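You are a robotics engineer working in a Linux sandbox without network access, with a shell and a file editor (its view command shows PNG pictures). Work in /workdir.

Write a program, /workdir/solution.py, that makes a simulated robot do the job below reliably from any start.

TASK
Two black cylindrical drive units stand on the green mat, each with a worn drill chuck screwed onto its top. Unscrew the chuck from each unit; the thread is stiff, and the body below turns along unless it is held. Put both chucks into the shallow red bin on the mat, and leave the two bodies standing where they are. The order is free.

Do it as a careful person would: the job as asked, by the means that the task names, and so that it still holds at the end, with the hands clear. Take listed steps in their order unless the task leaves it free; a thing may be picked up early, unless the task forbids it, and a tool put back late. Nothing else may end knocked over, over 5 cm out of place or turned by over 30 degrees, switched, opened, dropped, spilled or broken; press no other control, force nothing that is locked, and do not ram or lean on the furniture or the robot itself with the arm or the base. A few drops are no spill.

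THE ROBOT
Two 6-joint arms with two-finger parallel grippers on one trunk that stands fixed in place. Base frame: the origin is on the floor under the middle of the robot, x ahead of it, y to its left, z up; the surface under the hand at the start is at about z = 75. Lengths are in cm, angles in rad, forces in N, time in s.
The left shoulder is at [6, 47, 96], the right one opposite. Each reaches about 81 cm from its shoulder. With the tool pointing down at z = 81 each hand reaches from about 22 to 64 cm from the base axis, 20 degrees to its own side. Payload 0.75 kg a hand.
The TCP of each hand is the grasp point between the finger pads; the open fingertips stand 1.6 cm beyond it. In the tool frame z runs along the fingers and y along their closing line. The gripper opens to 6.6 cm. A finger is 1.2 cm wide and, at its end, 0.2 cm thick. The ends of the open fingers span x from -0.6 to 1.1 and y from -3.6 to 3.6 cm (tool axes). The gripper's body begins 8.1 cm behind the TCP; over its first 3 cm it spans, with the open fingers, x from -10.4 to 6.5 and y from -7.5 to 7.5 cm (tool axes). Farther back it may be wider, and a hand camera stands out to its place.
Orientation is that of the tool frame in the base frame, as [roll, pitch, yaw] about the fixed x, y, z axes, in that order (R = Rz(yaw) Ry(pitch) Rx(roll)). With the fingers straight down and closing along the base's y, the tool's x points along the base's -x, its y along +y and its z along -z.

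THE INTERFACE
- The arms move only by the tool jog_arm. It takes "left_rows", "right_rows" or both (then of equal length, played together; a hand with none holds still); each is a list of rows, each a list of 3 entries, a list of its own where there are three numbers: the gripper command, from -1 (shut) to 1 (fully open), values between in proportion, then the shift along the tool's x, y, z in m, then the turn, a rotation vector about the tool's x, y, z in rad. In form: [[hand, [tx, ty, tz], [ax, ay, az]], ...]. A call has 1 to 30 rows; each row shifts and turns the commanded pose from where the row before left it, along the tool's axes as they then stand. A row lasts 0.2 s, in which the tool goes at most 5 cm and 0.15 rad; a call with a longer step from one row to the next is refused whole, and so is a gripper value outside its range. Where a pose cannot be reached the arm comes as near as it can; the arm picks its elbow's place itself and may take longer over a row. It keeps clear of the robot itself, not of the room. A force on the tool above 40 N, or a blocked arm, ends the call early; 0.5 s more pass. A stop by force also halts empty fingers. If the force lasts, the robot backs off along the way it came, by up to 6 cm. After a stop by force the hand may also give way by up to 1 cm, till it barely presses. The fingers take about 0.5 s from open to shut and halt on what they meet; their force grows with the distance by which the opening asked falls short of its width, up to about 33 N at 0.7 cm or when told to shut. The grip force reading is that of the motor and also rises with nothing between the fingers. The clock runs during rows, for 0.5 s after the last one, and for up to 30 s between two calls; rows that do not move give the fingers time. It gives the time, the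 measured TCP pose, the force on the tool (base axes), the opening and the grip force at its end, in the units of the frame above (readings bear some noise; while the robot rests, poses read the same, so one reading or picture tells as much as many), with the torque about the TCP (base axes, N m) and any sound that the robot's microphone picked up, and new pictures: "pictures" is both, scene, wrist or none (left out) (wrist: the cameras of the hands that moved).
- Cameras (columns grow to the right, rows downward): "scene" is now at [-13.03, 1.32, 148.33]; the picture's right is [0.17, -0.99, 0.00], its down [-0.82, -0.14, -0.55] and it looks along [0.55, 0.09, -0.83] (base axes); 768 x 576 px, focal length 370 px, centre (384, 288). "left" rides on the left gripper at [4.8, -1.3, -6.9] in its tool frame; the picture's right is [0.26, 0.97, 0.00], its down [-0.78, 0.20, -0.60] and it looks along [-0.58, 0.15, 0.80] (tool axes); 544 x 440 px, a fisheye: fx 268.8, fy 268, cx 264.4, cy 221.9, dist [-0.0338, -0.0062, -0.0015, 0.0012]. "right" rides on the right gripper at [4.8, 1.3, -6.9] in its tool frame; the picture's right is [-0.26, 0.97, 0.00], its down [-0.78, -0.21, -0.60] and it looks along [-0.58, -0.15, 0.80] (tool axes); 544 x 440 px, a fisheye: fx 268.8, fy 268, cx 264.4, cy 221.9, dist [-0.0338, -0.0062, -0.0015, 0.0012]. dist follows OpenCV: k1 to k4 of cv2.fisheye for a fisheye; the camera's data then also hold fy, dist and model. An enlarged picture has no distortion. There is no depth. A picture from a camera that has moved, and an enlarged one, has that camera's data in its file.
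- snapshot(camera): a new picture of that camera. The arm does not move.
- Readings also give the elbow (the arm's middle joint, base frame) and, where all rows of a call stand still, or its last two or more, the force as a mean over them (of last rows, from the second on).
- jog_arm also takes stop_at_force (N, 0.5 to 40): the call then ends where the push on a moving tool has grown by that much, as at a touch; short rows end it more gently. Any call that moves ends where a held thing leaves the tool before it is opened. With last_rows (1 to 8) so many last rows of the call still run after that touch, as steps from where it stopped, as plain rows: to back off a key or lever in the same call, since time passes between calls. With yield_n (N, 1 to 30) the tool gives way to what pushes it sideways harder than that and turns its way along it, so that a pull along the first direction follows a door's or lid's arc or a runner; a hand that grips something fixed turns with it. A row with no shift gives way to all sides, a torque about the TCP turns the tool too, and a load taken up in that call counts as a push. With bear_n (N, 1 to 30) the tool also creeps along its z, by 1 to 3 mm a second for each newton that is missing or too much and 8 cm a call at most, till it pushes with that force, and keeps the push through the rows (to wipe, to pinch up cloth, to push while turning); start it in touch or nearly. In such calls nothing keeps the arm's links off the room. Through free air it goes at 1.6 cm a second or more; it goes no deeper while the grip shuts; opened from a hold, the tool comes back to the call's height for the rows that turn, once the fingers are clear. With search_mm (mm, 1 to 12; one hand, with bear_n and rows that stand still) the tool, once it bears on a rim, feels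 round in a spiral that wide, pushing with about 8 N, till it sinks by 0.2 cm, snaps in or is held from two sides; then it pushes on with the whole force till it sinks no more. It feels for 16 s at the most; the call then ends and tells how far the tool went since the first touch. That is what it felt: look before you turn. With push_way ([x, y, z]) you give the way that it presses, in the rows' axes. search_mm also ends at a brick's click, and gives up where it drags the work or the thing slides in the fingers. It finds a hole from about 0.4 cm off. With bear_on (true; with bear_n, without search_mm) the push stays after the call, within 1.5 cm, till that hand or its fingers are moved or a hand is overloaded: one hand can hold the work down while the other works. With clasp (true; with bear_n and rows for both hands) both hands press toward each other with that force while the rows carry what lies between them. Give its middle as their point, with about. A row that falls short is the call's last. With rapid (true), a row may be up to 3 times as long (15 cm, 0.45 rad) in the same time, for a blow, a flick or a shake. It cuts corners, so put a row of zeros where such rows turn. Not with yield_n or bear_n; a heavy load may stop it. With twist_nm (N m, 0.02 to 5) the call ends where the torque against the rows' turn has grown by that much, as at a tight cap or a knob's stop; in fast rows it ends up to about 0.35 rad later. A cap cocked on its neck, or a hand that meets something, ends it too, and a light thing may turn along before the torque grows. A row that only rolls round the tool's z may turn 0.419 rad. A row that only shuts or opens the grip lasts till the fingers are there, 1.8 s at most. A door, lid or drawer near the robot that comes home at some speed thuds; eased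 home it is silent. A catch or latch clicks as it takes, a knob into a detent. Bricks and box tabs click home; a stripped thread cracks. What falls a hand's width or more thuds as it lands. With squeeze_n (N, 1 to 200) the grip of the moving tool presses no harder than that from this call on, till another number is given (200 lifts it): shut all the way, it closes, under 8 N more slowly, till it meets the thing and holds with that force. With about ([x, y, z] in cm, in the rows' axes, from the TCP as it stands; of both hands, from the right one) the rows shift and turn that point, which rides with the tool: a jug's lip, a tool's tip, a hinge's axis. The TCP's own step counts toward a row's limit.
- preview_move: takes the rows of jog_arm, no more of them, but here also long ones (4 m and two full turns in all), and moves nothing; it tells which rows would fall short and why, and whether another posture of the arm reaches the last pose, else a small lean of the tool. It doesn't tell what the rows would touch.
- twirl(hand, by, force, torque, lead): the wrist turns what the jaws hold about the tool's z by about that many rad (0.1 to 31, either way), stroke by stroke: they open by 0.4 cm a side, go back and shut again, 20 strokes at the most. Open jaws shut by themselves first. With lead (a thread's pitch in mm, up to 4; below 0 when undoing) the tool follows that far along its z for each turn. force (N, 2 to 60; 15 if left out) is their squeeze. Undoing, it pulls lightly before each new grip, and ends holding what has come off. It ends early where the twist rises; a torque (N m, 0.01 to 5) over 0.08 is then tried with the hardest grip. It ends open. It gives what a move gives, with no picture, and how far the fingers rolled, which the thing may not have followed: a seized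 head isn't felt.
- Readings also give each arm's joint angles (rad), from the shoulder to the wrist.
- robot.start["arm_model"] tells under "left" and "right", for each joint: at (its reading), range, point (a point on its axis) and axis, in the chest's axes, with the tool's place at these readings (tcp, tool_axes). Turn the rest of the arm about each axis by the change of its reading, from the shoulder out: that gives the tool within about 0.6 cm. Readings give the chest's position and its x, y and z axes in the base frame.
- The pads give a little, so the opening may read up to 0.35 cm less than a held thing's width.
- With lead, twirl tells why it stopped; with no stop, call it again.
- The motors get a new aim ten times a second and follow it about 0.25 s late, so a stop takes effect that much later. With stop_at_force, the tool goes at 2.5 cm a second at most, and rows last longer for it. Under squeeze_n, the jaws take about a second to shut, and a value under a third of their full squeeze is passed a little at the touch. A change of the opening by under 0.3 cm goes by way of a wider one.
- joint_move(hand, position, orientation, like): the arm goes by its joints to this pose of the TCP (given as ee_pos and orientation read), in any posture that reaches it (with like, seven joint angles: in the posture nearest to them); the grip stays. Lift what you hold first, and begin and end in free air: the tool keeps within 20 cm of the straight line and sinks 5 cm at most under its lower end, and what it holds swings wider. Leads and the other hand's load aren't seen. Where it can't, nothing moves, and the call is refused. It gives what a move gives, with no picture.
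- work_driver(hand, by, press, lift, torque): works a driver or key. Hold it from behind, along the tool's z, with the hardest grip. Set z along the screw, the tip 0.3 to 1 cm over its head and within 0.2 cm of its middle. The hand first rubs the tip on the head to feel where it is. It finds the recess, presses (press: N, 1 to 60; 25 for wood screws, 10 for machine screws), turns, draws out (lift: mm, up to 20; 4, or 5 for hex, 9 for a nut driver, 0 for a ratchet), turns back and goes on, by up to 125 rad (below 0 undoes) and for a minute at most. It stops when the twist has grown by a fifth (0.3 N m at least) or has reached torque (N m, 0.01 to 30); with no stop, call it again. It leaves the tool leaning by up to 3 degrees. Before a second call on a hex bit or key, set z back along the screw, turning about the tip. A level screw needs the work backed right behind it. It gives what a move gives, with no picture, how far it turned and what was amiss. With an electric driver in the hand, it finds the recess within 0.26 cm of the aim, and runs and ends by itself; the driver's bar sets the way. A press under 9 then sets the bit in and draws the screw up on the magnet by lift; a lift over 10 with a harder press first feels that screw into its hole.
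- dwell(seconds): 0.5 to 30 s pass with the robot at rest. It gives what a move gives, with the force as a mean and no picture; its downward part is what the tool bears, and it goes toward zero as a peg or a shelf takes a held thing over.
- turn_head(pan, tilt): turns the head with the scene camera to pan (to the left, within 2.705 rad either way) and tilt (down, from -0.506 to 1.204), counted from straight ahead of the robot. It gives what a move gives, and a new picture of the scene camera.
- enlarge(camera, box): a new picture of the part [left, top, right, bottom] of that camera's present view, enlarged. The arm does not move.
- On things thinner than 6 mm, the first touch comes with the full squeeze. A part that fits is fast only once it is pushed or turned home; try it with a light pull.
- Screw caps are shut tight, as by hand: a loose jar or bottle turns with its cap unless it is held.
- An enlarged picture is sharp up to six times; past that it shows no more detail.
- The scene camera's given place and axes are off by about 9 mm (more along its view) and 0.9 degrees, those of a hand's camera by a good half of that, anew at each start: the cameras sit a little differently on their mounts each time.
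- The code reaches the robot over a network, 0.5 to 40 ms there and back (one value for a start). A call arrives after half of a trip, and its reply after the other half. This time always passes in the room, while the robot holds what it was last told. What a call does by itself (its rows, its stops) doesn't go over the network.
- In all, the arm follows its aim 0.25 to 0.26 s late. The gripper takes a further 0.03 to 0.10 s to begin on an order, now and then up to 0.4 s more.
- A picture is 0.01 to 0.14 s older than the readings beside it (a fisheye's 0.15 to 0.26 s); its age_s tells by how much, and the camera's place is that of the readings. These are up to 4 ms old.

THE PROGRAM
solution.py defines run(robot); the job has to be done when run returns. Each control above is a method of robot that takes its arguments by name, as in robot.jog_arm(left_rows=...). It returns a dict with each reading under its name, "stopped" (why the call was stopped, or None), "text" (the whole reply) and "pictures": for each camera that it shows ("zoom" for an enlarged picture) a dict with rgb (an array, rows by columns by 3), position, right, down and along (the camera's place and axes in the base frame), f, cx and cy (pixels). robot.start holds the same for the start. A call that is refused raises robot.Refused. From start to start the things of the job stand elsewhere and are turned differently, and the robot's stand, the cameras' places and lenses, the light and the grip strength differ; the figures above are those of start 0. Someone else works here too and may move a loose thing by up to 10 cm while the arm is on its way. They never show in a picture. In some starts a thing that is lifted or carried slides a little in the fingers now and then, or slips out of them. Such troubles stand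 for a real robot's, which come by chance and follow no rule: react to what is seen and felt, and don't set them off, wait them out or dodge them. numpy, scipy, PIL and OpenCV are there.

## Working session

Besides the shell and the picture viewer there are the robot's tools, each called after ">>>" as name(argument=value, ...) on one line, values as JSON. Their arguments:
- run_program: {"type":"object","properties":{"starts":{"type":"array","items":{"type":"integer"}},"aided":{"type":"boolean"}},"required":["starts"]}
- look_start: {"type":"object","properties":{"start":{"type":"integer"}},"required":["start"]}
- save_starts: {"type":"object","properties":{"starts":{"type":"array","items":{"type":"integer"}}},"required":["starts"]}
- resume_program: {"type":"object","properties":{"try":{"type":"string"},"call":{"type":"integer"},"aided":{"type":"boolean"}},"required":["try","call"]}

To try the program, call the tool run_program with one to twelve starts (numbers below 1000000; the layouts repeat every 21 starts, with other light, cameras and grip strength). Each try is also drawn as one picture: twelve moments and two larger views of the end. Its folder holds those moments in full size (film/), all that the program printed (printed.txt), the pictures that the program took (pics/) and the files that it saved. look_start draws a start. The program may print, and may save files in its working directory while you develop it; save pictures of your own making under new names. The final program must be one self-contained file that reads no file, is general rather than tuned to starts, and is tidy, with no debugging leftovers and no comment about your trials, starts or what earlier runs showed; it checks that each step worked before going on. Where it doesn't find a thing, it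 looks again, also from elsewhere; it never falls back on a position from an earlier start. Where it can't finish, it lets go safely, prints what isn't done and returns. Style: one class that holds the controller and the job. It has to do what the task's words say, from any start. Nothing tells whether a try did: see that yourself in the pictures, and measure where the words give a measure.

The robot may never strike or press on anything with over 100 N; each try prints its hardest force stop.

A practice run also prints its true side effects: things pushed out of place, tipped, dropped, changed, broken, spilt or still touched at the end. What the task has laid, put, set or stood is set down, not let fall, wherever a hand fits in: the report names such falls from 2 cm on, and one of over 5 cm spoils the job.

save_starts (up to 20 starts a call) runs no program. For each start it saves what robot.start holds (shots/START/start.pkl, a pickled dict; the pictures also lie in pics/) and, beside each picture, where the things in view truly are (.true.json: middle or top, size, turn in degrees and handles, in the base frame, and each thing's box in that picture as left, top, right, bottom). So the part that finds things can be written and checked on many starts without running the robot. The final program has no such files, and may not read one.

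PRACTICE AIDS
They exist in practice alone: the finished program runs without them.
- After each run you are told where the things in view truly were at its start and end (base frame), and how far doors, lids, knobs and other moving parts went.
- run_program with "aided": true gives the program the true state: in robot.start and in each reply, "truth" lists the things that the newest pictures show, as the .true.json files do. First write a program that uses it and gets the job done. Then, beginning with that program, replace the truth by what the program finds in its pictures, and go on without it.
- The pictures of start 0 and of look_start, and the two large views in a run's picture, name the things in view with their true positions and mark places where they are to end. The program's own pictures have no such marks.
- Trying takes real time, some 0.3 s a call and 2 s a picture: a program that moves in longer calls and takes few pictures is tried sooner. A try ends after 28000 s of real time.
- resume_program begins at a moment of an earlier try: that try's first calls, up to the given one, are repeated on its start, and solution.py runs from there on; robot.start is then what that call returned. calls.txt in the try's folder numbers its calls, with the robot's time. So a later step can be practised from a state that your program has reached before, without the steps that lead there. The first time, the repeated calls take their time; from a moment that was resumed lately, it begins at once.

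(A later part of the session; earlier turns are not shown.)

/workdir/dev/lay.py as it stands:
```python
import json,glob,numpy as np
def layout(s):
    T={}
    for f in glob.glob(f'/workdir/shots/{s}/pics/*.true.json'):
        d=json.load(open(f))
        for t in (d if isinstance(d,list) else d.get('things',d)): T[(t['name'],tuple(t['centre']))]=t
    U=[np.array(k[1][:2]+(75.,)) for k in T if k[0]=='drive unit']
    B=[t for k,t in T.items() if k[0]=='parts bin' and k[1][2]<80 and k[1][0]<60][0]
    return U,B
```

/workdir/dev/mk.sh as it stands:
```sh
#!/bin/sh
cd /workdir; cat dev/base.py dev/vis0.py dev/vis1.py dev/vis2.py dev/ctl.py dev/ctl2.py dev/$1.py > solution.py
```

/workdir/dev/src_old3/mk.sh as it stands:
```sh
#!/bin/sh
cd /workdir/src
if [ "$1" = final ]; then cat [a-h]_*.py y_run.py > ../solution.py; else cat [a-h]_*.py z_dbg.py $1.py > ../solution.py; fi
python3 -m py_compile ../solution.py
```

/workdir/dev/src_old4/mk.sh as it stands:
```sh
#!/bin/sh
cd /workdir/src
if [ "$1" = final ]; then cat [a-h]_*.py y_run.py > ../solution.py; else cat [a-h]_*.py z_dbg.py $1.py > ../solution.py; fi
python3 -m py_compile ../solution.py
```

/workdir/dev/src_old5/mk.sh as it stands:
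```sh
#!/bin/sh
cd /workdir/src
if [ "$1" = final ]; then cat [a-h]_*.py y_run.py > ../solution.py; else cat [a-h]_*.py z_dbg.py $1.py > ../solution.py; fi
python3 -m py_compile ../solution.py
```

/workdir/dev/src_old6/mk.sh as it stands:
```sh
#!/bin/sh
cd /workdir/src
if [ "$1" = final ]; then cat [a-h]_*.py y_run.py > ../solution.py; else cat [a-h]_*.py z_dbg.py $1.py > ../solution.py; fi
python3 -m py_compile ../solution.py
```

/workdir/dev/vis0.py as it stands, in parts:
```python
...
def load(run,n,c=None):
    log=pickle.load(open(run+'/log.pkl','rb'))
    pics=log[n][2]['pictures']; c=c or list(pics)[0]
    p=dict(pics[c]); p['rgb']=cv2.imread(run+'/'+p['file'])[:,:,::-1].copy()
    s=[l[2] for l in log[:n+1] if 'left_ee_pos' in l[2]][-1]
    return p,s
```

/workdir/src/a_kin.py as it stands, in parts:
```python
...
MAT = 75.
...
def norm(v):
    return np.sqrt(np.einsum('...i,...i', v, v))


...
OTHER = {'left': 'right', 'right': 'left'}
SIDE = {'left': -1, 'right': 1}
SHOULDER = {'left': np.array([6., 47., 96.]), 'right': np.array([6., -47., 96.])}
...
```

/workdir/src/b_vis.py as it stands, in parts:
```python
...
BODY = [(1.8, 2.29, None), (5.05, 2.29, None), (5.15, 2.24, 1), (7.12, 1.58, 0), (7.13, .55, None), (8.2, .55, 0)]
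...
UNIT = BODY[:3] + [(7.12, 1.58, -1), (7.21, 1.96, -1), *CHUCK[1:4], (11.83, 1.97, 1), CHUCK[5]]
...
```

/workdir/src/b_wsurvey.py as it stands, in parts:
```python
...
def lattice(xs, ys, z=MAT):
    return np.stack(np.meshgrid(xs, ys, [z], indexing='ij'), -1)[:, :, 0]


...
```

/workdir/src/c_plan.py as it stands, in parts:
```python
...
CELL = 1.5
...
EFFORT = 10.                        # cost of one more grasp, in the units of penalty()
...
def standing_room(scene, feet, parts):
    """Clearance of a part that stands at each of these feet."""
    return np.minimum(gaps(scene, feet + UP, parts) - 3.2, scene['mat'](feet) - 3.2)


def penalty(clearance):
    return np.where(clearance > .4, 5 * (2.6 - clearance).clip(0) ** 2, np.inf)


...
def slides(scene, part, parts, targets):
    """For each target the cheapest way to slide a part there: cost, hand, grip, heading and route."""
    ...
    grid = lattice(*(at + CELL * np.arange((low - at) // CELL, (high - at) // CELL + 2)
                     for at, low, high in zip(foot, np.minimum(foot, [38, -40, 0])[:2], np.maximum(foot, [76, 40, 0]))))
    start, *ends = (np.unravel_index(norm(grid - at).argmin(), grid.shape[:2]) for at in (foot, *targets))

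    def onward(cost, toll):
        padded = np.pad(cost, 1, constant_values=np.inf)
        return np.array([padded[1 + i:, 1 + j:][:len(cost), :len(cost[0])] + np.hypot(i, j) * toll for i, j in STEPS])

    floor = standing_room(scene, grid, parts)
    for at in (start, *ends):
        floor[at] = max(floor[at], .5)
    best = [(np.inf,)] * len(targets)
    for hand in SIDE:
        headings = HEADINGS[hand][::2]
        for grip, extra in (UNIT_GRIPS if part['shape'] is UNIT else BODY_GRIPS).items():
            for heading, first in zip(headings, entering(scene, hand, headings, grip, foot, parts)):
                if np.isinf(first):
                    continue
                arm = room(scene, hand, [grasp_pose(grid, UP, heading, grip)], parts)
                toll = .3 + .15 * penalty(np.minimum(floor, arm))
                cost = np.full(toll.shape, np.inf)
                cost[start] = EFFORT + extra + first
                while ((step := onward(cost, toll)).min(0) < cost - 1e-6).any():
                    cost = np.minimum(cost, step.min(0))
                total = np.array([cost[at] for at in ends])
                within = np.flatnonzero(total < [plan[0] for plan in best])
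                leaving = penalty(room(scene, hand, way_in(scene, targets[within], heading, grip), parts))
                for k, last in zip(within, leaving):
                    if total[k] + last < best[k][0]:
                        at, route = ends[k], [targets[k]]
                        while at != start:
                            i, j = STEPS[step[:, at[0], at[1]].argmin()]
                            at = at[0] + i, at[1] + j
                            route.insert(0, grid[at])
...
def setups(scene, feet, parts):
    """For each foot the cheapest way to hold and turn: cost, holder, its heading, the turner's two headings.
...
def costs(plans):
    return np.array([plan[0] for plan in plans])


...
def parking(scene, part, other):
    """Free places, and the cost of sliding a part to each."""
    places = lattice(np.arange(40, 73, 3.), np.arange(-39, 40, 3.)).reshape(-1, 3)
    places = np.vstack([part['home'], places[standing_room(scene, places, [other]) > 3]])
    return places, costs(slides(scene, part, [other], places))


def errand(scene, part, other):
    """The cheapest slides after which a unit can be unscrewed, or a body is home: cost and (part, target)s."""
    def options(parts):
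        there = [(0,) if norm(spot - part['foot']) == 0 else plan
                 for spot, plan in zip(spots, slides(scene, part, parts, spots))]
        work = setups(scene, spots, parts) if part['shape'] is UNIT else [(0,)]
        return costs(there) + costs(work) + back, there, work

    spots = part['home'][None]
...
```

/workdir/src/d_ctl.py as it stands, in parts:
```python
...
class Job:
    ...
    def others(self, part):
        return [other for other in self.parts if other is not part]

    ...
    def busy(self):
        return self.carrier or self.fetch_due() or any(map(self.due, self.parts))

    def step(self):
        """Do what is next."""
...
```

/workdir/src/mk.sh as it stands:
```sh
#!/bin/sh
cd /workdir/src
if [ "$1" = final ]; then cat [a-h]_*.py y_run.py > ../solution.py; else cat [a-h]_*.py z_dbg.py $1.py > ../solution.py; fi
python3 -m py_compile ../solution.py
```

View /workdir/runs/034_start108/film.png

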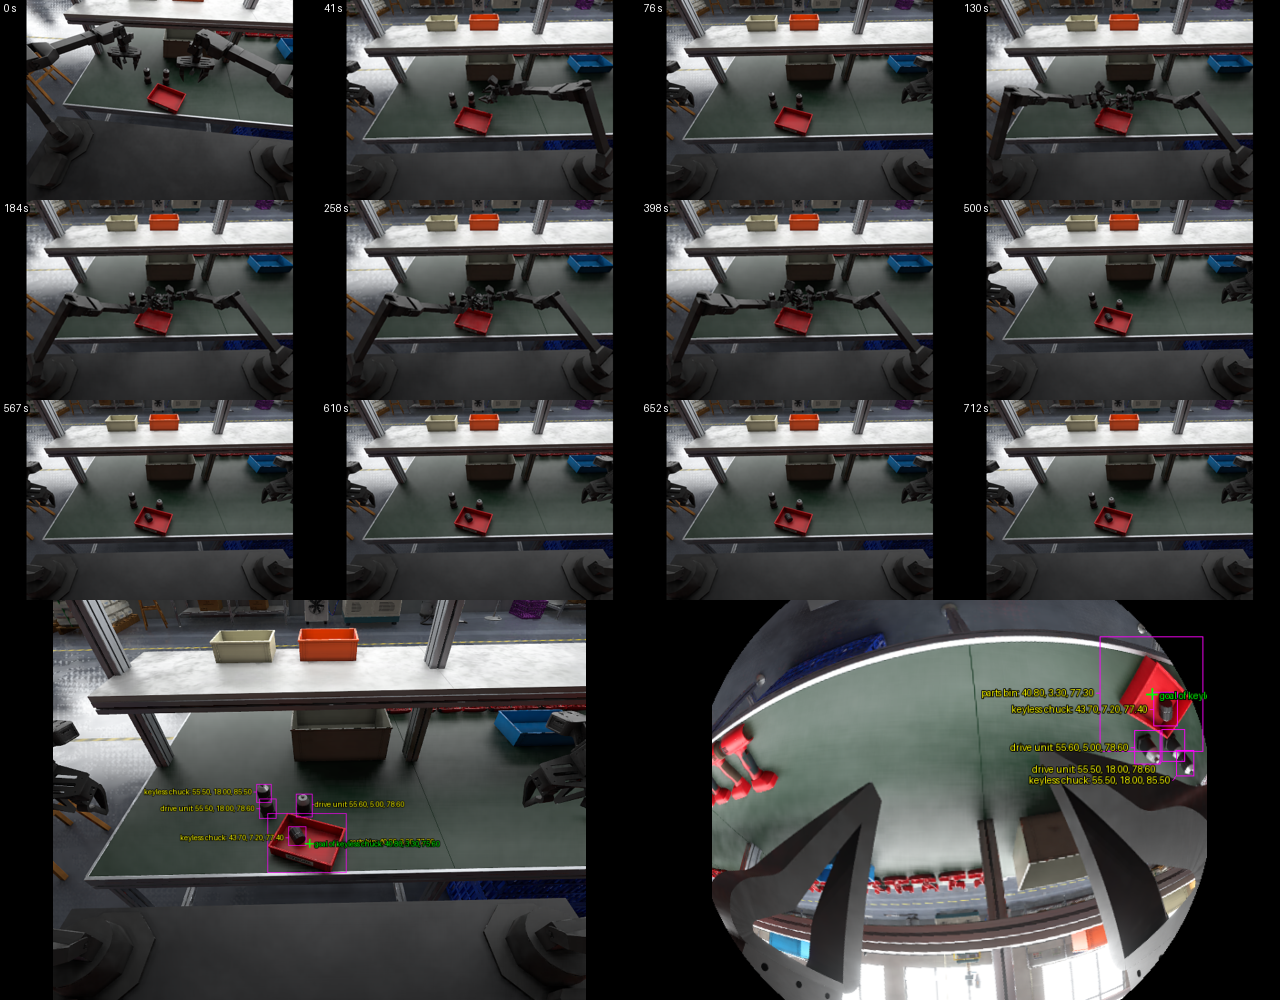

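View /workdir/runs/034_start102/film.png

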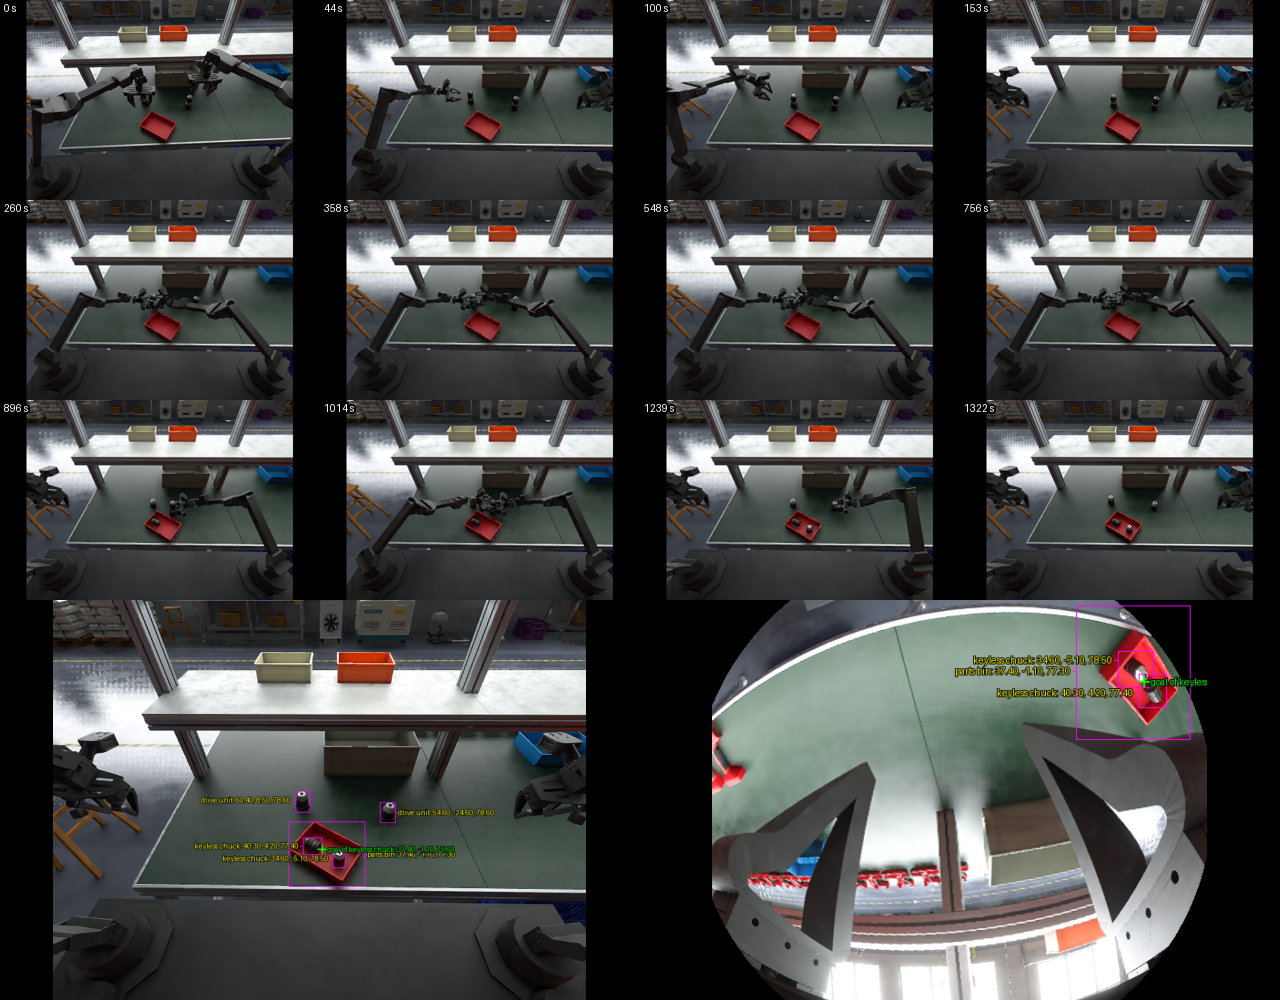

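```bash
cd /workdir; ls runs/034_start108/pics | tail -12; ls runs/034_start108/pics | wc -l; tail -75 runs/034_start108/calls.txt | tr '\n' ';' | cut -c1-2200; echo; cat dev/lib.py | head -60; cat dev/t_plan.py | head -80
```

```text
332_left.json
332_left.png
334_left.json
334_left.png
348_scene.json
348_scene.png
349_zoom.json
349_zoom.png
350_zoom.json
350_zoom.png
351_zoom.json
351_zoom.png
228
239 488.0 s enlarge;240 490.9 s enlarge;241 499.7 s turn_head;242 499.7 s enlarge;243 501.8 s enlarge;244 504.4 s enlarge;245 513.1 s turn_head;246 513.1 s enlarge;247 514.8 s enlarge;248 517.7 s enlarge;249 526.1 s turn_head;250 526.2 s enlarge;251 528.6 s enlarge;252 531.3 s enlarge;253 540.0 s turn_head;254 540.1 s enlarge;255 542.3 s enlarge;256 545.2 s enlarge;257 553.9 s turn_head;258 554.0 s enlarge;259 556.0 s enlarge;260 558.8 s enlarge;261 566.9 s turn_head;262 566.9 s enlarge;263 569.2 s enlarge;264 572.2 s enlarge;265 581.4 s turn_head;266 581.5 s enlarge;267 584.0 s enlarge;268 586.7 s enlarge;269 595.8 s turn_head;270 595.8 s enlarge;271 598.0 s enlarge;272 600.9 s enlarge;273 610.0 s turn_head;274 610.1 s enlarge;275 612.3 s enlarge;276 615.2 s enlarge;277 623.3 s turn_head;278 623.4 s enlarge;279 625.5 s enlarge;280 628.5 s enlarge;281 637.6 s turn_head;282 637.6 s enlarge;283 639.9 s enlarge;284 643.0 s enlarge;285 652.3 s turn_head;286 652.3 s enlarge;287 654.2 s enlarge;288 657.6 s enlarge;289 665.4 s joint_move;290 670.7 s jog_arm;291 670.7 s snapshot;292 675.5 s jog_arm;293 676.8 s jog_arm;294 678.1 s jog_arm;295 678.1 s snapshot;296 680.9 s jog_arm;297 680.9 s snapshot;298 684.0 s jog_arm;299 685.4 s jog_arm;300 686.8 s jog_arm;301 689.3 s jog_arm;302 690.9 s jog_arm;303 692.2 s jog_arm;304 693.7 s jog_arm;305 695.0 s jog_arm;306 696.7 s jog_arm;307 700.3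 s jog_arm;308 705.6 s jog_arm;309 707.3 s joint_move;310 708.3 s turn_head;311 708.3 s enlarge;312 710.3 s enlarge;313 712.0 s enlarge;

import glob,pickle,time,sys
exec(''.join(open(f).read() for f in sorted(glob.glob('/workdir/src/[a-h]_*.py'))))
np.set_printoptions(precision=2,suppress=True,linewidth=200)
def load_fits(run):
    log=pickle.load(open(run+'/log.pkl','rb')); out=[]
    for n,pic,mount,name,foot,axis,spread,tilt,f,a,s in pickle.load(open(run+'/fits.pkl','rb')):
        cam=list(log[n][2]['pictures'])[0]; pic=dict(pic); pic['rgb']=cv2.imread(f'{run}/p{n:03d}_{cam}.png')[:,:,::-1].copy()
        if cam in mount: pic['hidden']=finger_mask(pic,*mount[cam],next(l[2][cam+'_grip_width'] for l in log[n::-1] if cam+'_grip_width' in l[2]))
        out.append(dict(n=n,pic=pic,name=name,foot=foot,axis=axis,spread=spread,tilt=tilt,f=f,a=a,s=s,cam=cam,run=run))
    return out
exec(open('/workdir/dev/lib.py').read()); sys.path.insert(0,'/workdir/dev')
from lay import layout
SH={2:67,3:68,4:70,5:66,6:59,7:57,8:66,9:60,10:64,11:70,12:70,13:68,14:66}
def transfer(scene,hand,way):
    worst=9
    for q in postures(hand,*way[0]):
        P=[forward(hand,k) for k in np.linspace(np.r_[PARK[hand][:3],q[3:]],q,20)]; p,R=(np.array(c) for c in zip(*P)); c=arm_balls(SHOULDER[hand],p,R)[0]
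        d=np.hypot((scene['shelf']-c[...,0]).clip(0),(np.abs(c[...,2]-111.5)-3).clip(0))-RADII; worst=min(worst,d.min(),(c[...,2]-RADII).min()-88)
    return worst
def simulate(U,at,yaw,ymax=60,shelf=57):
    far=max(69,max(u[0] for u in U)+6)
    scene=dict(bin=dict(at=at,yaw=yaw),shoulder=SHOULDER,failed=[],leeway=0.,shelf=shelf,contents=np.zeros((0,3)),mat=lambda f:np.minimum.reduce([ymax-f[...,1],f[...,0]-30,far-f[...,0]]))
    parts=[dict(foot=u.copy(),home=u.copy(),shape=UNIT) for u in U]; out=[]; t0=time.time()
    for _ in range(16):
        due=(lambda p:p['shape'] is UNIT) if any(p['shape'] is UNIT for p in parts) else (lambda p:norm(p['foot']-p['home'])>NEAR)
        if not any(map(due,parts)): return True,out,time.time()-t0
        c,p,moves=next_errand(scene,parts,due,errand)
        if np.isinf(c): out.append('STUCK'); break
        for m,tg in moves[:1]:
            o=[k for k in parts if k is not m]; pl=slides(scene,m,o,tg[None])[0]
            if np.isinf(pl[0]): out.append('LOST'); return False,out,time.time()-t0
            out.append('%d>(%.0f,%.0f)%s%d/%d c%.0f'%(m is parts[1],tg[0],tg[1],pl[1][0],np.degrees(pl[2][0]).round(),np.degrees(pl[3]).round(),pl[0])); out.append('T%.1f'%transfer(scene,pl[1],way_in(scene,m['foot'],pl[3],pl[2]))); m['foot']=tg
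        if not moves:
            pl=setups(scene,p['foot'][None],[k for k in parts if k is not p])[0]
            out.append('[W%d %s%d %d:%d c%.0f'%(p is parts[1],pl[1][0],*np.degrees([pl[2],*pl[3]]).round(),pl[0])); p['shape']=BODY
            out.append('T%.1f/%.1f'%(transfer(scene,pl[1],way_in(scene,p['foot'],pl[2],HOLD_GRIP)),transfer(scene,OTHER[pl[1]],way_in(scene,p['foot'],pl[3][0],TURN_GRIP))))
            T=OTHER[pl[1]]; poses=through(way_in(scene,p['foot'],pl[3][0],TURN_GRIP)+[grasp_pose(p['foot'],UP,a,TURN_GRIP) for a in np.linspace(*pl[3],4)]+[grasp_pose(p['foot']+3.3*UP,UP,max(pl[3]),TURN_GRIP)])
            path=min((joint_path(T,poses,q) for q in postures(T,*poses[0])),key=lambda z:max(strain(z),0)+.01*np.abs(z[:,3]).max())
            balls=np.c_[arm_balls(SHOULDER[pl[1]],*grasp_pose(p['foot'],UP,pl[2],HOLD_GRIP))[0],RADII]
            t1=time.time(); c,way=delivery(scene,T,path[-1],0,parts,balls,bin_places(scene))
            out.append('s%.2f D%.0f'%(strain(path),c))
            if way:
                out.append('p%.0f r%.0f]'%(np.degrees(np.arcsin(-way[-1][1][2,2])),way[0][0][2]-75))
                l=(way[-1][0]-at)@about_z(yaw); scene['contents']=lattice(l[0]+np.arange(-2.4,2.5,.4),l[1]+np.arange(-2.4,2.5,.4),3.).reshape(-1,3)
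    return False,out,time.time()-t0
if __name__=='__main__':
  for s in (map(int,sys.argv[1:]) if sys.argv[1:] else range(21)):
    U,B=layout(s); ok,out,t=simulate(U,np.r_[B['centre'][:2],MAT],np.radians(B['yaw']),17 if s==5 else 55,SH.get(s,max(57,max(u[0] for u in U)-2))-2.5)
    print(s,ok,'%.0fs'%t,*out,flush=True)
```

```bash
cd /workdir && cat dev/t_someone.py; cat dev/lay.py; ls runs/034_start108/pics | head -30 | tr '\n' ' '; sed -n 1,16p runs/034_start108/calls.txt | tr '\n' ';'; sed -n 228,242p runs/034_start108/calls.txt | tr '\n' ';'
```

```text
import pickle,glob,numpy as np,sys
np.set_printoptions(precision=1,suppress=True,linewidth=200)
for run in sorted(glob.glob(sys.argv[1])):
    log=pickle.load(open(run+'/log.pkl','rb')); prev={}
    for n,(name,a,r) in enumerate(log):
        if not r.get('truth'): continue
        T=[t for t in r['truth'] if t['name'] in('drive unit','parts bin') and t['centre'][2]<84 and t['centre'][0]<80]
        if 'scene' not in r['pictures']: continue
        cur={nm:[np.array(t['centre'][:2]) for t in T if t['name']==nm] for nm in ('drive unit','parts bin')}
        if prev:
            grips=[k for k in range(pn,n) if 'left_grip_width' in log[k][2] and min(log[k][2]['left_grip_width'],log[k][2]['right_grip_width'])<5.2]
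            for nm in cur:
                if len(cur[nm])!=len(prev[nm]): continue
                for p in prev[nm]:
                    d=min(np.linalg.norm(p-c) for c in cur[nm])
                    if d>2:
                        near=min([np.linalg.norm(np.array(log[k][2][h+'_ee_pos'])-np.r_[p,80]) for k in range(pn,n) if 'left_ee_pos' in log[k][2] for h in('left','right')]+[99])
                        if nm=='parts bin' or near>7 or not grips: print(run,pn,n,nm,p,'->',cur[nm],'near %.0f'%near)
        prev,pn=cur,n
import json,glob,numpy as np
def layout(s):
    T={}
    for f in glob.glob(f'/workdir/shots/{s}/pics/*.true.json'):
        d=json.load(open(f))
        for t in (d if isinstance(d,list) else d.get('things',d)): T[(t['name'],tuple(t['centre']))]=t
    U=[np.array(k[1][:2]+(75.,)) for k in T if k[0]=='drive unit']
    B=[t for k,t in T.items() if k[0]=='parts bin' and k[1][2]<80 and k[1][0]<60][0]
    return U,B
000_left.json 000_left.png 000_right.json 000_right.png 000_scene.json 000_scene.png 003_scene.json 003_scene.png 004_zoom.json 004_zoom.png 005_zoom.json 005_zoom.png 007_zoom.json 007_zoom.png 013_right.json 013_right.png 016_right.json 016_right.png 018_right.json 018_right.png 026_right.json 026_right.png 028_right.json 028_right.png 031_right.json 031_right.png 040_scene.json 040_scene.png 041_zoom.json 041_zoom.png 1 2.0 s joint_move;2 3.7 s joint_move;3 4.8 s turn_head;4 4.8 s enlarge;5 11.0 s enlarge;6 16.4 s enlarge;7 30.2 s joint_move;8 35.6 s jog_arm;9 35.6 s snapshot;10 40.7 s jog_arm;11 40.7 s snapshot;12 43.6 s jog_arm;13 43.6 s snapshot;14 46.8 s jog_arm;15 48.1 s jog_arm;16 49.5 s jog_arm;228 448.6 s enlarge;229 457.0 s turn_head;230 457.1 s enlarge;231 459.4 s enlarge;232 462.4 s enlarge;233 471.4 s turn_head;234 471.4 s enlarge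;235 473.9 s enlarge;236 476.9 s enlarge;237 485.8 s turn_head;238 485.9 s enlarge;239 488.0 s enlarge;240 490.9 s enlarge;241 499.7 s turn_head;242 499.7 s enlarge;
```

```bash
cd /workdir && cat > dev/t_mc.py <<'E'
exec(open('/workdir/dev/lib.py').read()); sys.path.insert(0,'/workdir/dev')
from lay import layout
SH={2:67,3:68,4:70,5:66,6:59,7:57,8:66,9:60,10:64,11:70,12:70,13:68,14:66}
class Sim(Job):
    def __init__(self,s,seed):
        self.rng=rng=np.random.default_rng(seed*100+s); U,B=layout(s); bias=np.r_[rng.normal(size=2)*1.2,0]
        self.U=[u+bias for u in U]; self.at=np.r_[B['centre'][:2],MAT]+bias; self.yaw=np.radians(B['yaw'])
        far=max(69,max(u[0] for u in self.U)+6); ymax=17 if s==5 else 55
        self.scene=dict(shoulder=dict(SHOULDER),failed=[],leeway=0.,shelf=SH.get(s,max(57,max(u[0] for u in U)-2))-2.5,contents=np.zeros((0,3)),mat=lambda f:np.minimum.reduce([ymax-f[...,1],f[...,0]-30,far-f[...,0]]))
        self.off={h:-bias+rng.normal(size=3)*[.8,.8,.6] for h in SIDE}; self.seen={h:0 for h in SIDE}
        self.parts=[dict(foot=u.copy(),home=u.copy(),true=u.copy(),shape=UNIT) for u in self.U]; self.out=[]; self.failures=0; self.carrier=self.loose=None
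    def use(self,h):
        self.seen[h]+=1; self.scene['shoulder'][h]=SHOULDER[h]-(self.off[h]+self.rng.normal(size=3)*.3).clip(-4,4)
    def reach(self,hand,part,heading,grip,onward=()):
        self.use(hand); raise StopIteration((hand,heading,grip))
    def slide(self,part,target,*a):
        try: super().slide(part,target,*a)
        except StopIteration as e:
            h,heading,grip=e.value; self.out.append('%d>(%.0f,%.0f)%s%d/%d%s'%(part is self.parts[1],*target[:2],h[0],np.degrees(grip[0]).round(),np.degrees(heading).round(),'!'*int(self.scene['leeway'])))
            part['true']=part['true']+target-part['foot']+np.r_[self.rng.normal(size=2)*.4,0]
    def unscrew(self,part):
        try: super().unscrew(part)
        except StopIteration as e:
            pl=setups(self.scene,part['foot'][None],self.others(part))[0]
            self.use(OTHER[e.value[0]]); self.out.append('[W%d %s%s %s]'%(part is self.parts[1],e.value[0][0],'!'*int(self.scene['leeway']),'%.0f'%np.degrees(abs(pl[3][0]-pl[3][1])) if len(pl)>1 else '?')); part['shape']=BODY; part['true']=part['true']+np.r_[self.rng.normal(size=2)*.5,0]
    def deliver(self,h): pass
    def go(self):
        for _ in range(22):
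            self.scene['bin']=dict(at=self.at+np.r_[self.rng.normal(size=2)*.1,0],yaw=self.yaw)
            for p in self.parts: p['foot']=p['true']+np.r_[self.rng.normal(size=2)*.08,0]
            if not self.busy(): return True
            try: self.step()
            except RuntimeError as e:
                self.out.append('FAIL:'+str(e)[9:20]); self.failures+=1; pickle.dump((self.parts,{k:v for k,v in self.scene.items() if k!='mat'}),open('/tmp/mcfail.pkl','wb'))
                if self.failures>2: return False
        return False
if __name__=='__main__':
  for seed in map(int,sys.argv[1].split(',')):
    for s in (map(int,sys.argv[2:]) if sys.argv[2:] else range(21)):
        t=time.time(); x=Sim(s,seed); ok=x.go(); print(s,seed,ok,'%.0fs'%(time.time()-t),len(x.out),*x.out,flush=True)
E
export OMP_NUM_THREADS=1 OPENBLAS_NUM_THREADS=1; (python3 dev/t_mc.py 1,2,3,4,5,6 3 > /tmp/mc1.txt 2>&1 &  python3 dev/t_mc.py 7,8,9,10,11,12 3 > /tmp/mc2.txt 2>&1; wait); cat /tmp/mc1.txt /tmp/mc2.txt | cut -c1-220
```

```text
Still running in the background as job /tmp/bash_jobs.1000/b73ed85db4c0 (pid 9810).
```

```bash
cd /workdir; cat /tmp/mc1.txt /tmp/mc2.txt | cut -c1-240; ps aux | grep t_mc | head; cat /tmp/bash_jobs.1000/b73ed85db4c0/rc 2>/dev/null
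```

```text
3 1 True 112s 9 0>(46,30)l24/-60 [W1 r 45] 1>(61,30)l58/-30 0>(58,3)l25/-70 [W0 r 45] 0>(57,16)l58/-40 0>(46,18)l58/-70 1>(57,3)l58/-30 0>(57,16)l24/-60
3 2 True 132s 10 0>(43,30)l24/-70 [W1 r ?] 1>(61,30)l58/-30 0>(55,-3)l25/-70 [W0 r 35] 0>(55,-3)r43/70 0>(55,18)l43/-70 0>(43,21)l43/-50 1>(55,5)l58/-30 0>(55,18)l24/-60
3 3 True 110s 9 0>(43,30)l24/-70 [W1 r ?] 1>(61,30)l58/-30 0>(58,0)l43/-60 [W0 r 25] 0>(55,17)l43/-60 0>(43,21)l58/-70 1>(55,4)l58/-30 0>(55,17)l24/-70
3 4 True 89s 7 1>(54,0)r25/60 [W1 r 30] 1>(58,-21)r58/10! 0>(56,3)l25/-80 [W0 r 40] 0>(56,19)l58/-40 1>(56,6)r43/60!
3 5 True 96s 9 0>(46,30)l24/-60 [W1 r 45] 1>(61,30)l58/-40 0>(60,-2)l43/-60 [W0 r 25] 0>(56,16)l43/-60 0>(43,18)l58/-70 1>(56,3)l58/-30 0>(56,16)l24/-70
3 6 True 102s 8 1>(52,-2)r25/70 [W1 r 40] FAIL:no way to s 1>(40,-15)r24/90! 0>(54,3)l25/-90 [W0 r 45] 0>(54,18)l58/-40 1>(54,5)r43/70!
3 7 True 136s 12 0>(49,33)l24/-50 [W1 r 45] 1>(61,39)l58/-50 0>(56,2)l25/-80 0>(55,0)r25/70 0>(56,2)r25/70 0>(55,2)r25/70 [W0 r 45] 0>(56,18)l58/-50 0>(46,21)l24/-60 1>(56,5)l58/-30 0>(56,18)l24/-60
3 8 True 129s 10 1>(52,-2)r25/70 [W1 r 40] 0>(61,2)l25/-60 1>(61,24)l58/-30 [W0 r 20] 1>(61,36)l24/30 0>(55,18)l24/-60 0>(43,21)l43/-60 1>(55,5)l58/-30 0>(55,18)l24/-70
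3 9 True 94s 7 1>(54,0)r25/70 [W1 r 35] 1>(58,-21)r43/90! 0>(60,3)l43/-60 [W0 r 25] 0>(56,19)l43/-60 1>(56,6)r24/80
3 10 True 115s 8 1>(52,-2)r25/70 1>(50,-3)r25/60 [W1 r 45] 1>(58,-24)r43/90! 0>(54,0)l25/-90 [W0 r 45] 0>(54,18)l58/-50 1>(54,5)r24/70!!
3 11 True 138s 11 0>(61,30)l24/-50 1>(56,0)l25/-90 [W1 r 45] 1>(46,24)l58/-60 0>(61,0)l43/-60 [W0 r 25] 1>(61,33)l24/-70 0>(57,17)l43/-60 0>(46,21)l43/-60 1>(57,4)l58/-30 0>(57,17)l24/-70
3 12 True 102s 9 0>(43,30)l24/-70 [W1 r 45] 1>(61,30)l58/-30 0>(55,3)l25/-80 [W0 r 40] 0>(54,17)l58/-40 0>(43,21)l43/-60 1>(54,4)l58/-30 0>(54,17)l24/-70
agent     9837 20.0  0.0   4320  2660 ?        S    07:36   0:00 grep t_mc
0
```

```bash
cd /workdir && cat > dev/t_lost.py <<'E'
src=open('/workdir/dev/t_mc.py').read(); exec(src[:src.index("if __name__")])
parts,scene=pickle.load(open('/tmp/mcfail.pkl','rb')); x=Sim(3,6); scene['mat']=x.scene['mat']
for p in parts: p['shape']=UNIT if p['shape']==UNIT else BODY
print(scene['leeway'],scene['bin'],[(p['foot'],p['home'],len(p['shape'])) for p in parts],scene['shoulder'])
u,b=parts
c,moves=errand(scene,u,b); print(c,[(m is b,t) for m,t in moves])
m,t=moves[0]; o=[k for k in parts if k is not m]
print('single',slides(scene,m,o,t[None])[0][0])
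spots=lattice(np.arange(40,62,CELL),np.arange(-12,13,CELL)).reshape(-1,3); spots=np.vstack([u['foot'],spots[standing_room(scene,spots,[])>1.8]])
if m is b: spots=parking(scene,m,o[0])[0]
pl=slides(scene,m,o,spots)[norm(spots-t).argmin()]; print(pl[:4]); print(np.c_[pl[4][:,:2],standing_room(scene,pl[4],o)])
E
OMP_NUM_THREADS=1 python3 dev/t_lost.py
```

```text
0 {'at': array([39.69,  3.62, 75.  ]), 'yaw': np.float64(-1.9373154697137058)} [(array([54.37, 17.93, 75.  ]), array([54.32, 18.08, 75.  ]), 10), (array([52.82, -1.75, 75.  ]), array([54.32,  5.08, 75.  ]), 6)] {'left': array([ 4.7 , 47.84, 95.81]), 'right': array([  5.05, -45.59,  96.49])}
755.0737906676222 [(False, array([53.5, -6. , 75. ]))]
single inf
(np.float64(73.02965579037965), 'left', (np.float64(0.4363323129985824), 8.6), np.float64(-1.0471975511965976))
[[54.37 17.93  5.56]
 [54.37 16.43  4.32]
 [54.37 14.93  3.19]
 [55.87 13.43  3.55]
 [55.87 11.93  3.03]
 [55.87 10.43  2.85]
 [55.87  8.93  3.04]
 [55.87  7.43  3.53]
 [54.37  5.93  2.03]
 [54.37  4.43  0.57]
 [52.87  2.93 -1.12]
 [51.37  1.43 -2.3 ]
 [51.37 -0.07 -3.58]
 [52.87 -1.57 -5.61]
 [52.87 -3.07 -4.48]
 [54.37 -4.57 -2.59]
 [53.5  -6.   -1.5 ]]
```

```bash
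cd /workdir && python3 - <<'E'
def edit(path, pairs):
    s=open(path).read()
    for a,b in pairs:
        assert s.count(a)==1, (path, a, s.count(a))
        s=s.replace(a,b)
    open(path,'w').write(s)
edit('src/c_plan.py', [
("""    for at in (start, *ends):
        floor[at] = max(floor[at], .5)
""",""),
("""                toll = .3 + .15 * penalty(np.minimum(floor, arm))
                cost = np.full(toll.shape, np.inf)
                cost[start] = EFFORT + extra + first
                while ((step := onward(cost, toll)).min(0) < cost - 1e-6).any():
                    cost = np.minimum(cost, step.min(0))
                total = np.array([cost[at] for at in ends])
""","""                toll = .3 + .15 * penalty(np.minimum(floor.clip(.5), arm))
                cost = np.full(toll.shape, np.inf)
                cost[start] = EFFORT + extra + first
                while ((step := onward(cost, toll)).min(0) + no_passage < cost - 1e-6).any():
                    cost = np.minimum(cost, step.min(0) + no_passage)
                total = np.minimum(cost, step.min(0))[tuple(np.transpose(ends))]
"""),
("""    floor = standing_room(scene, grid, parts)
""","""    floor = standing_room(scene, grid, parts)
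    no_passage = np.where(floor > .4, 0, np.inf)        # a route may still begin or end at such a place
"""),
("""        return costs(there) + costs(work) + back, there, work
""","""        taken = np.r_[0, np.where(standing_room(scene, spots, parts)[1:] > 1, 0, np.inf)]
        return costs(there) + costs(work) + back + taken, there, work
"""),
])
E
sed -n '/^def slides/,/^def setups/p' src/c_plan.py; OMP_NUM_THREADS=1 python3 dev/t_lost.py; grep -c . runs/034_start102/calls.txt; awk '$4=="turn_head"{print $1,$2}' runs/034_start102/calls.txt | tr '\n' ';'
```

```text
def slides(scene, part, parts, targets):
    """For each target the cheapest way to slide a part there: cost, hand, grip, heading and route."""
    foot = part['foot']
    grid = lattice(*(at + CELL * np.arange((low - at) // CELL, (high - at) // CELL + 2)
                     for at, low, high in zip(foot, np.minimum(foot, [38, -40, 0])[:2], np.maximum(foot, [76, 40, 0]))))
    start, *ends = (np.unravel_index(norm(grid - at).argmin(), grid.shape[:2]) for at in (foot, *targets))

    def onward(cost, toll):
        padded = np.pad(cost, 1, constant_values=np.inf)
        return np.array([padded[1 + i:, 1 + j:][:len(cost), :len(cost[0])] + np.hypot(i, j) * toll for i, j in STEPS])

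    floor = standing_room(scene, grid, parts)
    no_passage = np.where(floor > .4, 0, np.inf)        # a route may still begin or end at such a place
    best = [(np.inf,)] * len(targets)
    for hand in SIDE:
        headings = HEADINGS[hand][::2]
        for grip, extra in (UNIT_GRIPS if part['shape'] is UNIT else BODY_GRIPS).items():
            for heading, first in zip(headings, entering(scene, hand, headings, grip, foot, parts)):
                if np.isinf(first):
                    continue
                arm = room(scene, hand, [grasp_pose(grid, UP, heading, grip)], parts)
                toll = .3 + .15 * penalty(np.minimum(floor.clip(.5), arm))
                cost = np.full(toll.shape, np.inf)
                cost[start] = EFFORT + extra + first
                while ((step := onward(cost, toll)).min(0) + no_passage < cost - 1e-6).any():
                    cost = np.minimum(cost, step.min(0) + no_passage)
                total = np.minimum(cost, step.min(0))[tuple(np.transpose(ends))]
                within = np.flatnonzero(total < [plan[0] for plan in best])
                leaving = penalty(room(scene, hand, way_in(scene, targets[within], heading, grip), parts))
                for k, last in zip(within, leaving):
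                    if total[k] + last < best[k][0]:
                        at, route = ends[k], [targets[k]]
                        while at != start:
                            i, j = STEPS[step[:, at[0], at[1]].argmin()]
                            at = at[0] + i, at[1] + j
                            route.insert(0, grid[at])
                        best[k] = total[k] + last, hand, grip, heading, np.array(route)
    return best


def setups(scene, feet, parts):
0 {'at': array([39.69,  3.62, 75.  ]), 'yaw': np.float64(-1.9373154697137058)} [(array([54.37, 17.93, 75.  ]), array([54.32, 18.08, 75.  ]), 10), (array([52.82, -1.75, 75.  ]), array([54.32,  5.08, 75.  ]), 6)] {'left': array([ 4.7 , 47.84, 95.81]), 'right': array([  5.05, -45.59,  96.49])}
inf []
655
3 4.7;27 75.4;53 152.8;441 850.3;466 912.7;603 1176.1;629 1252.5;652 1314.2;Traceback (most recent call last):
  File "/workdir/dev/t_lost.py", line 7, in <module>
    m,t=moves[0]; o=[k for k in parts if k is not m]
        ~~~~~^^^
IndexError: list index out of range
```

```bash
cd /workdir && src/mk.sh x3 && export OMP_NUM_THREADS=1 OPENBLAS_NUM_THREADS=1 && (nohup python3 dev/t_mc.py 1,2,3 > /tmp/mc1.txt 2>&1 &) ; (nohup python3 dev/t_mc.py 4,5,6 > /tmp/mc2.txt 2>&1 &)
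```

```text
(no output)
```

>>> run_program(starts=[102,108], aided=true)

```text
start 102: the program ran to its end; ended at 1402 s after 636 calls; force stops 0; side effects: none; picture: runs/035_start102/film.png
truly, at the start (base frame, cm): drive unit middle [60.3, 8.9, 78.6], turned -147.0 degrees; keyless chuck middle [60.3, 8.9, 85.5], turned -147.0 degrees; parts bin middle [37.4, -1.0, 77.3], turned 56.0 degrees; drive unit middle [54.5, -24.8, 78.6], turned -176.0 degrees; keyless chuck middle [54.5, -24.8, 85.5], turned -176.0 degrees
truly, at the end (base frame, cm): drive unit middle [60.4, 8.6, 78.6], turned -148.0 degrees; keyless chuck middle [41.1, 4.1, 77.4], turned -40.0 degrees; parts bin middle [37.5, -0.9, 77.3], turned 56.0 degrees; drive unit middle [54.6, -24.5, 78.6], turned -175.0 degrees; keyless chuck middle [37.9, -3.0, 77.4], turned -116.0 degrees
TROUBLE 48 the part is out of the right hand's reach
Both chucks are in the bin, and the bodies are in their places.
end 637 t1394 cpu389

start 108: the program ran to its end; ended at 1394 s after 609 calls; force stops 0; side effects: none; picture: runs/035_start108/film.png
truly, at the start (base frame, cm): drive unit middle [55.5, 18.0, 78.6], turned -153.0 degrees; keyless chuck middle [55.5, 18.0, 85.5], turned -153.0 degrees; parts bin middle [40.8, 3.3, 77.3], turned -111.0 degrees; drive unit middle [55.5, 5.0, 78.6], turned 105.0 degrees; keyless chuck middle [55.5, 5.0, 85.5], turned 105.0 degrees
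truly, at the end (base frame, cm): drive unit middle [55.1, 18.0, 78.6], turned -156.0 degrees; keyless chuck middle [35.9, 1.4, 78.5], turned -32.0 degrees; parts bin middle [40.8, 3.3, 77.3], turned -111.0 degrees; drive unit middle [55.6, 6.1, 78.6], turned 106.0 degrees; keyless chuck middle [44.4, 7.8, 77.4], turned -60.0 degrees
TROUBLE 525 the bin is not where it was
Both chucks are in the bin, and the bodies are in their places.
end 610 t1386 cpu459
```

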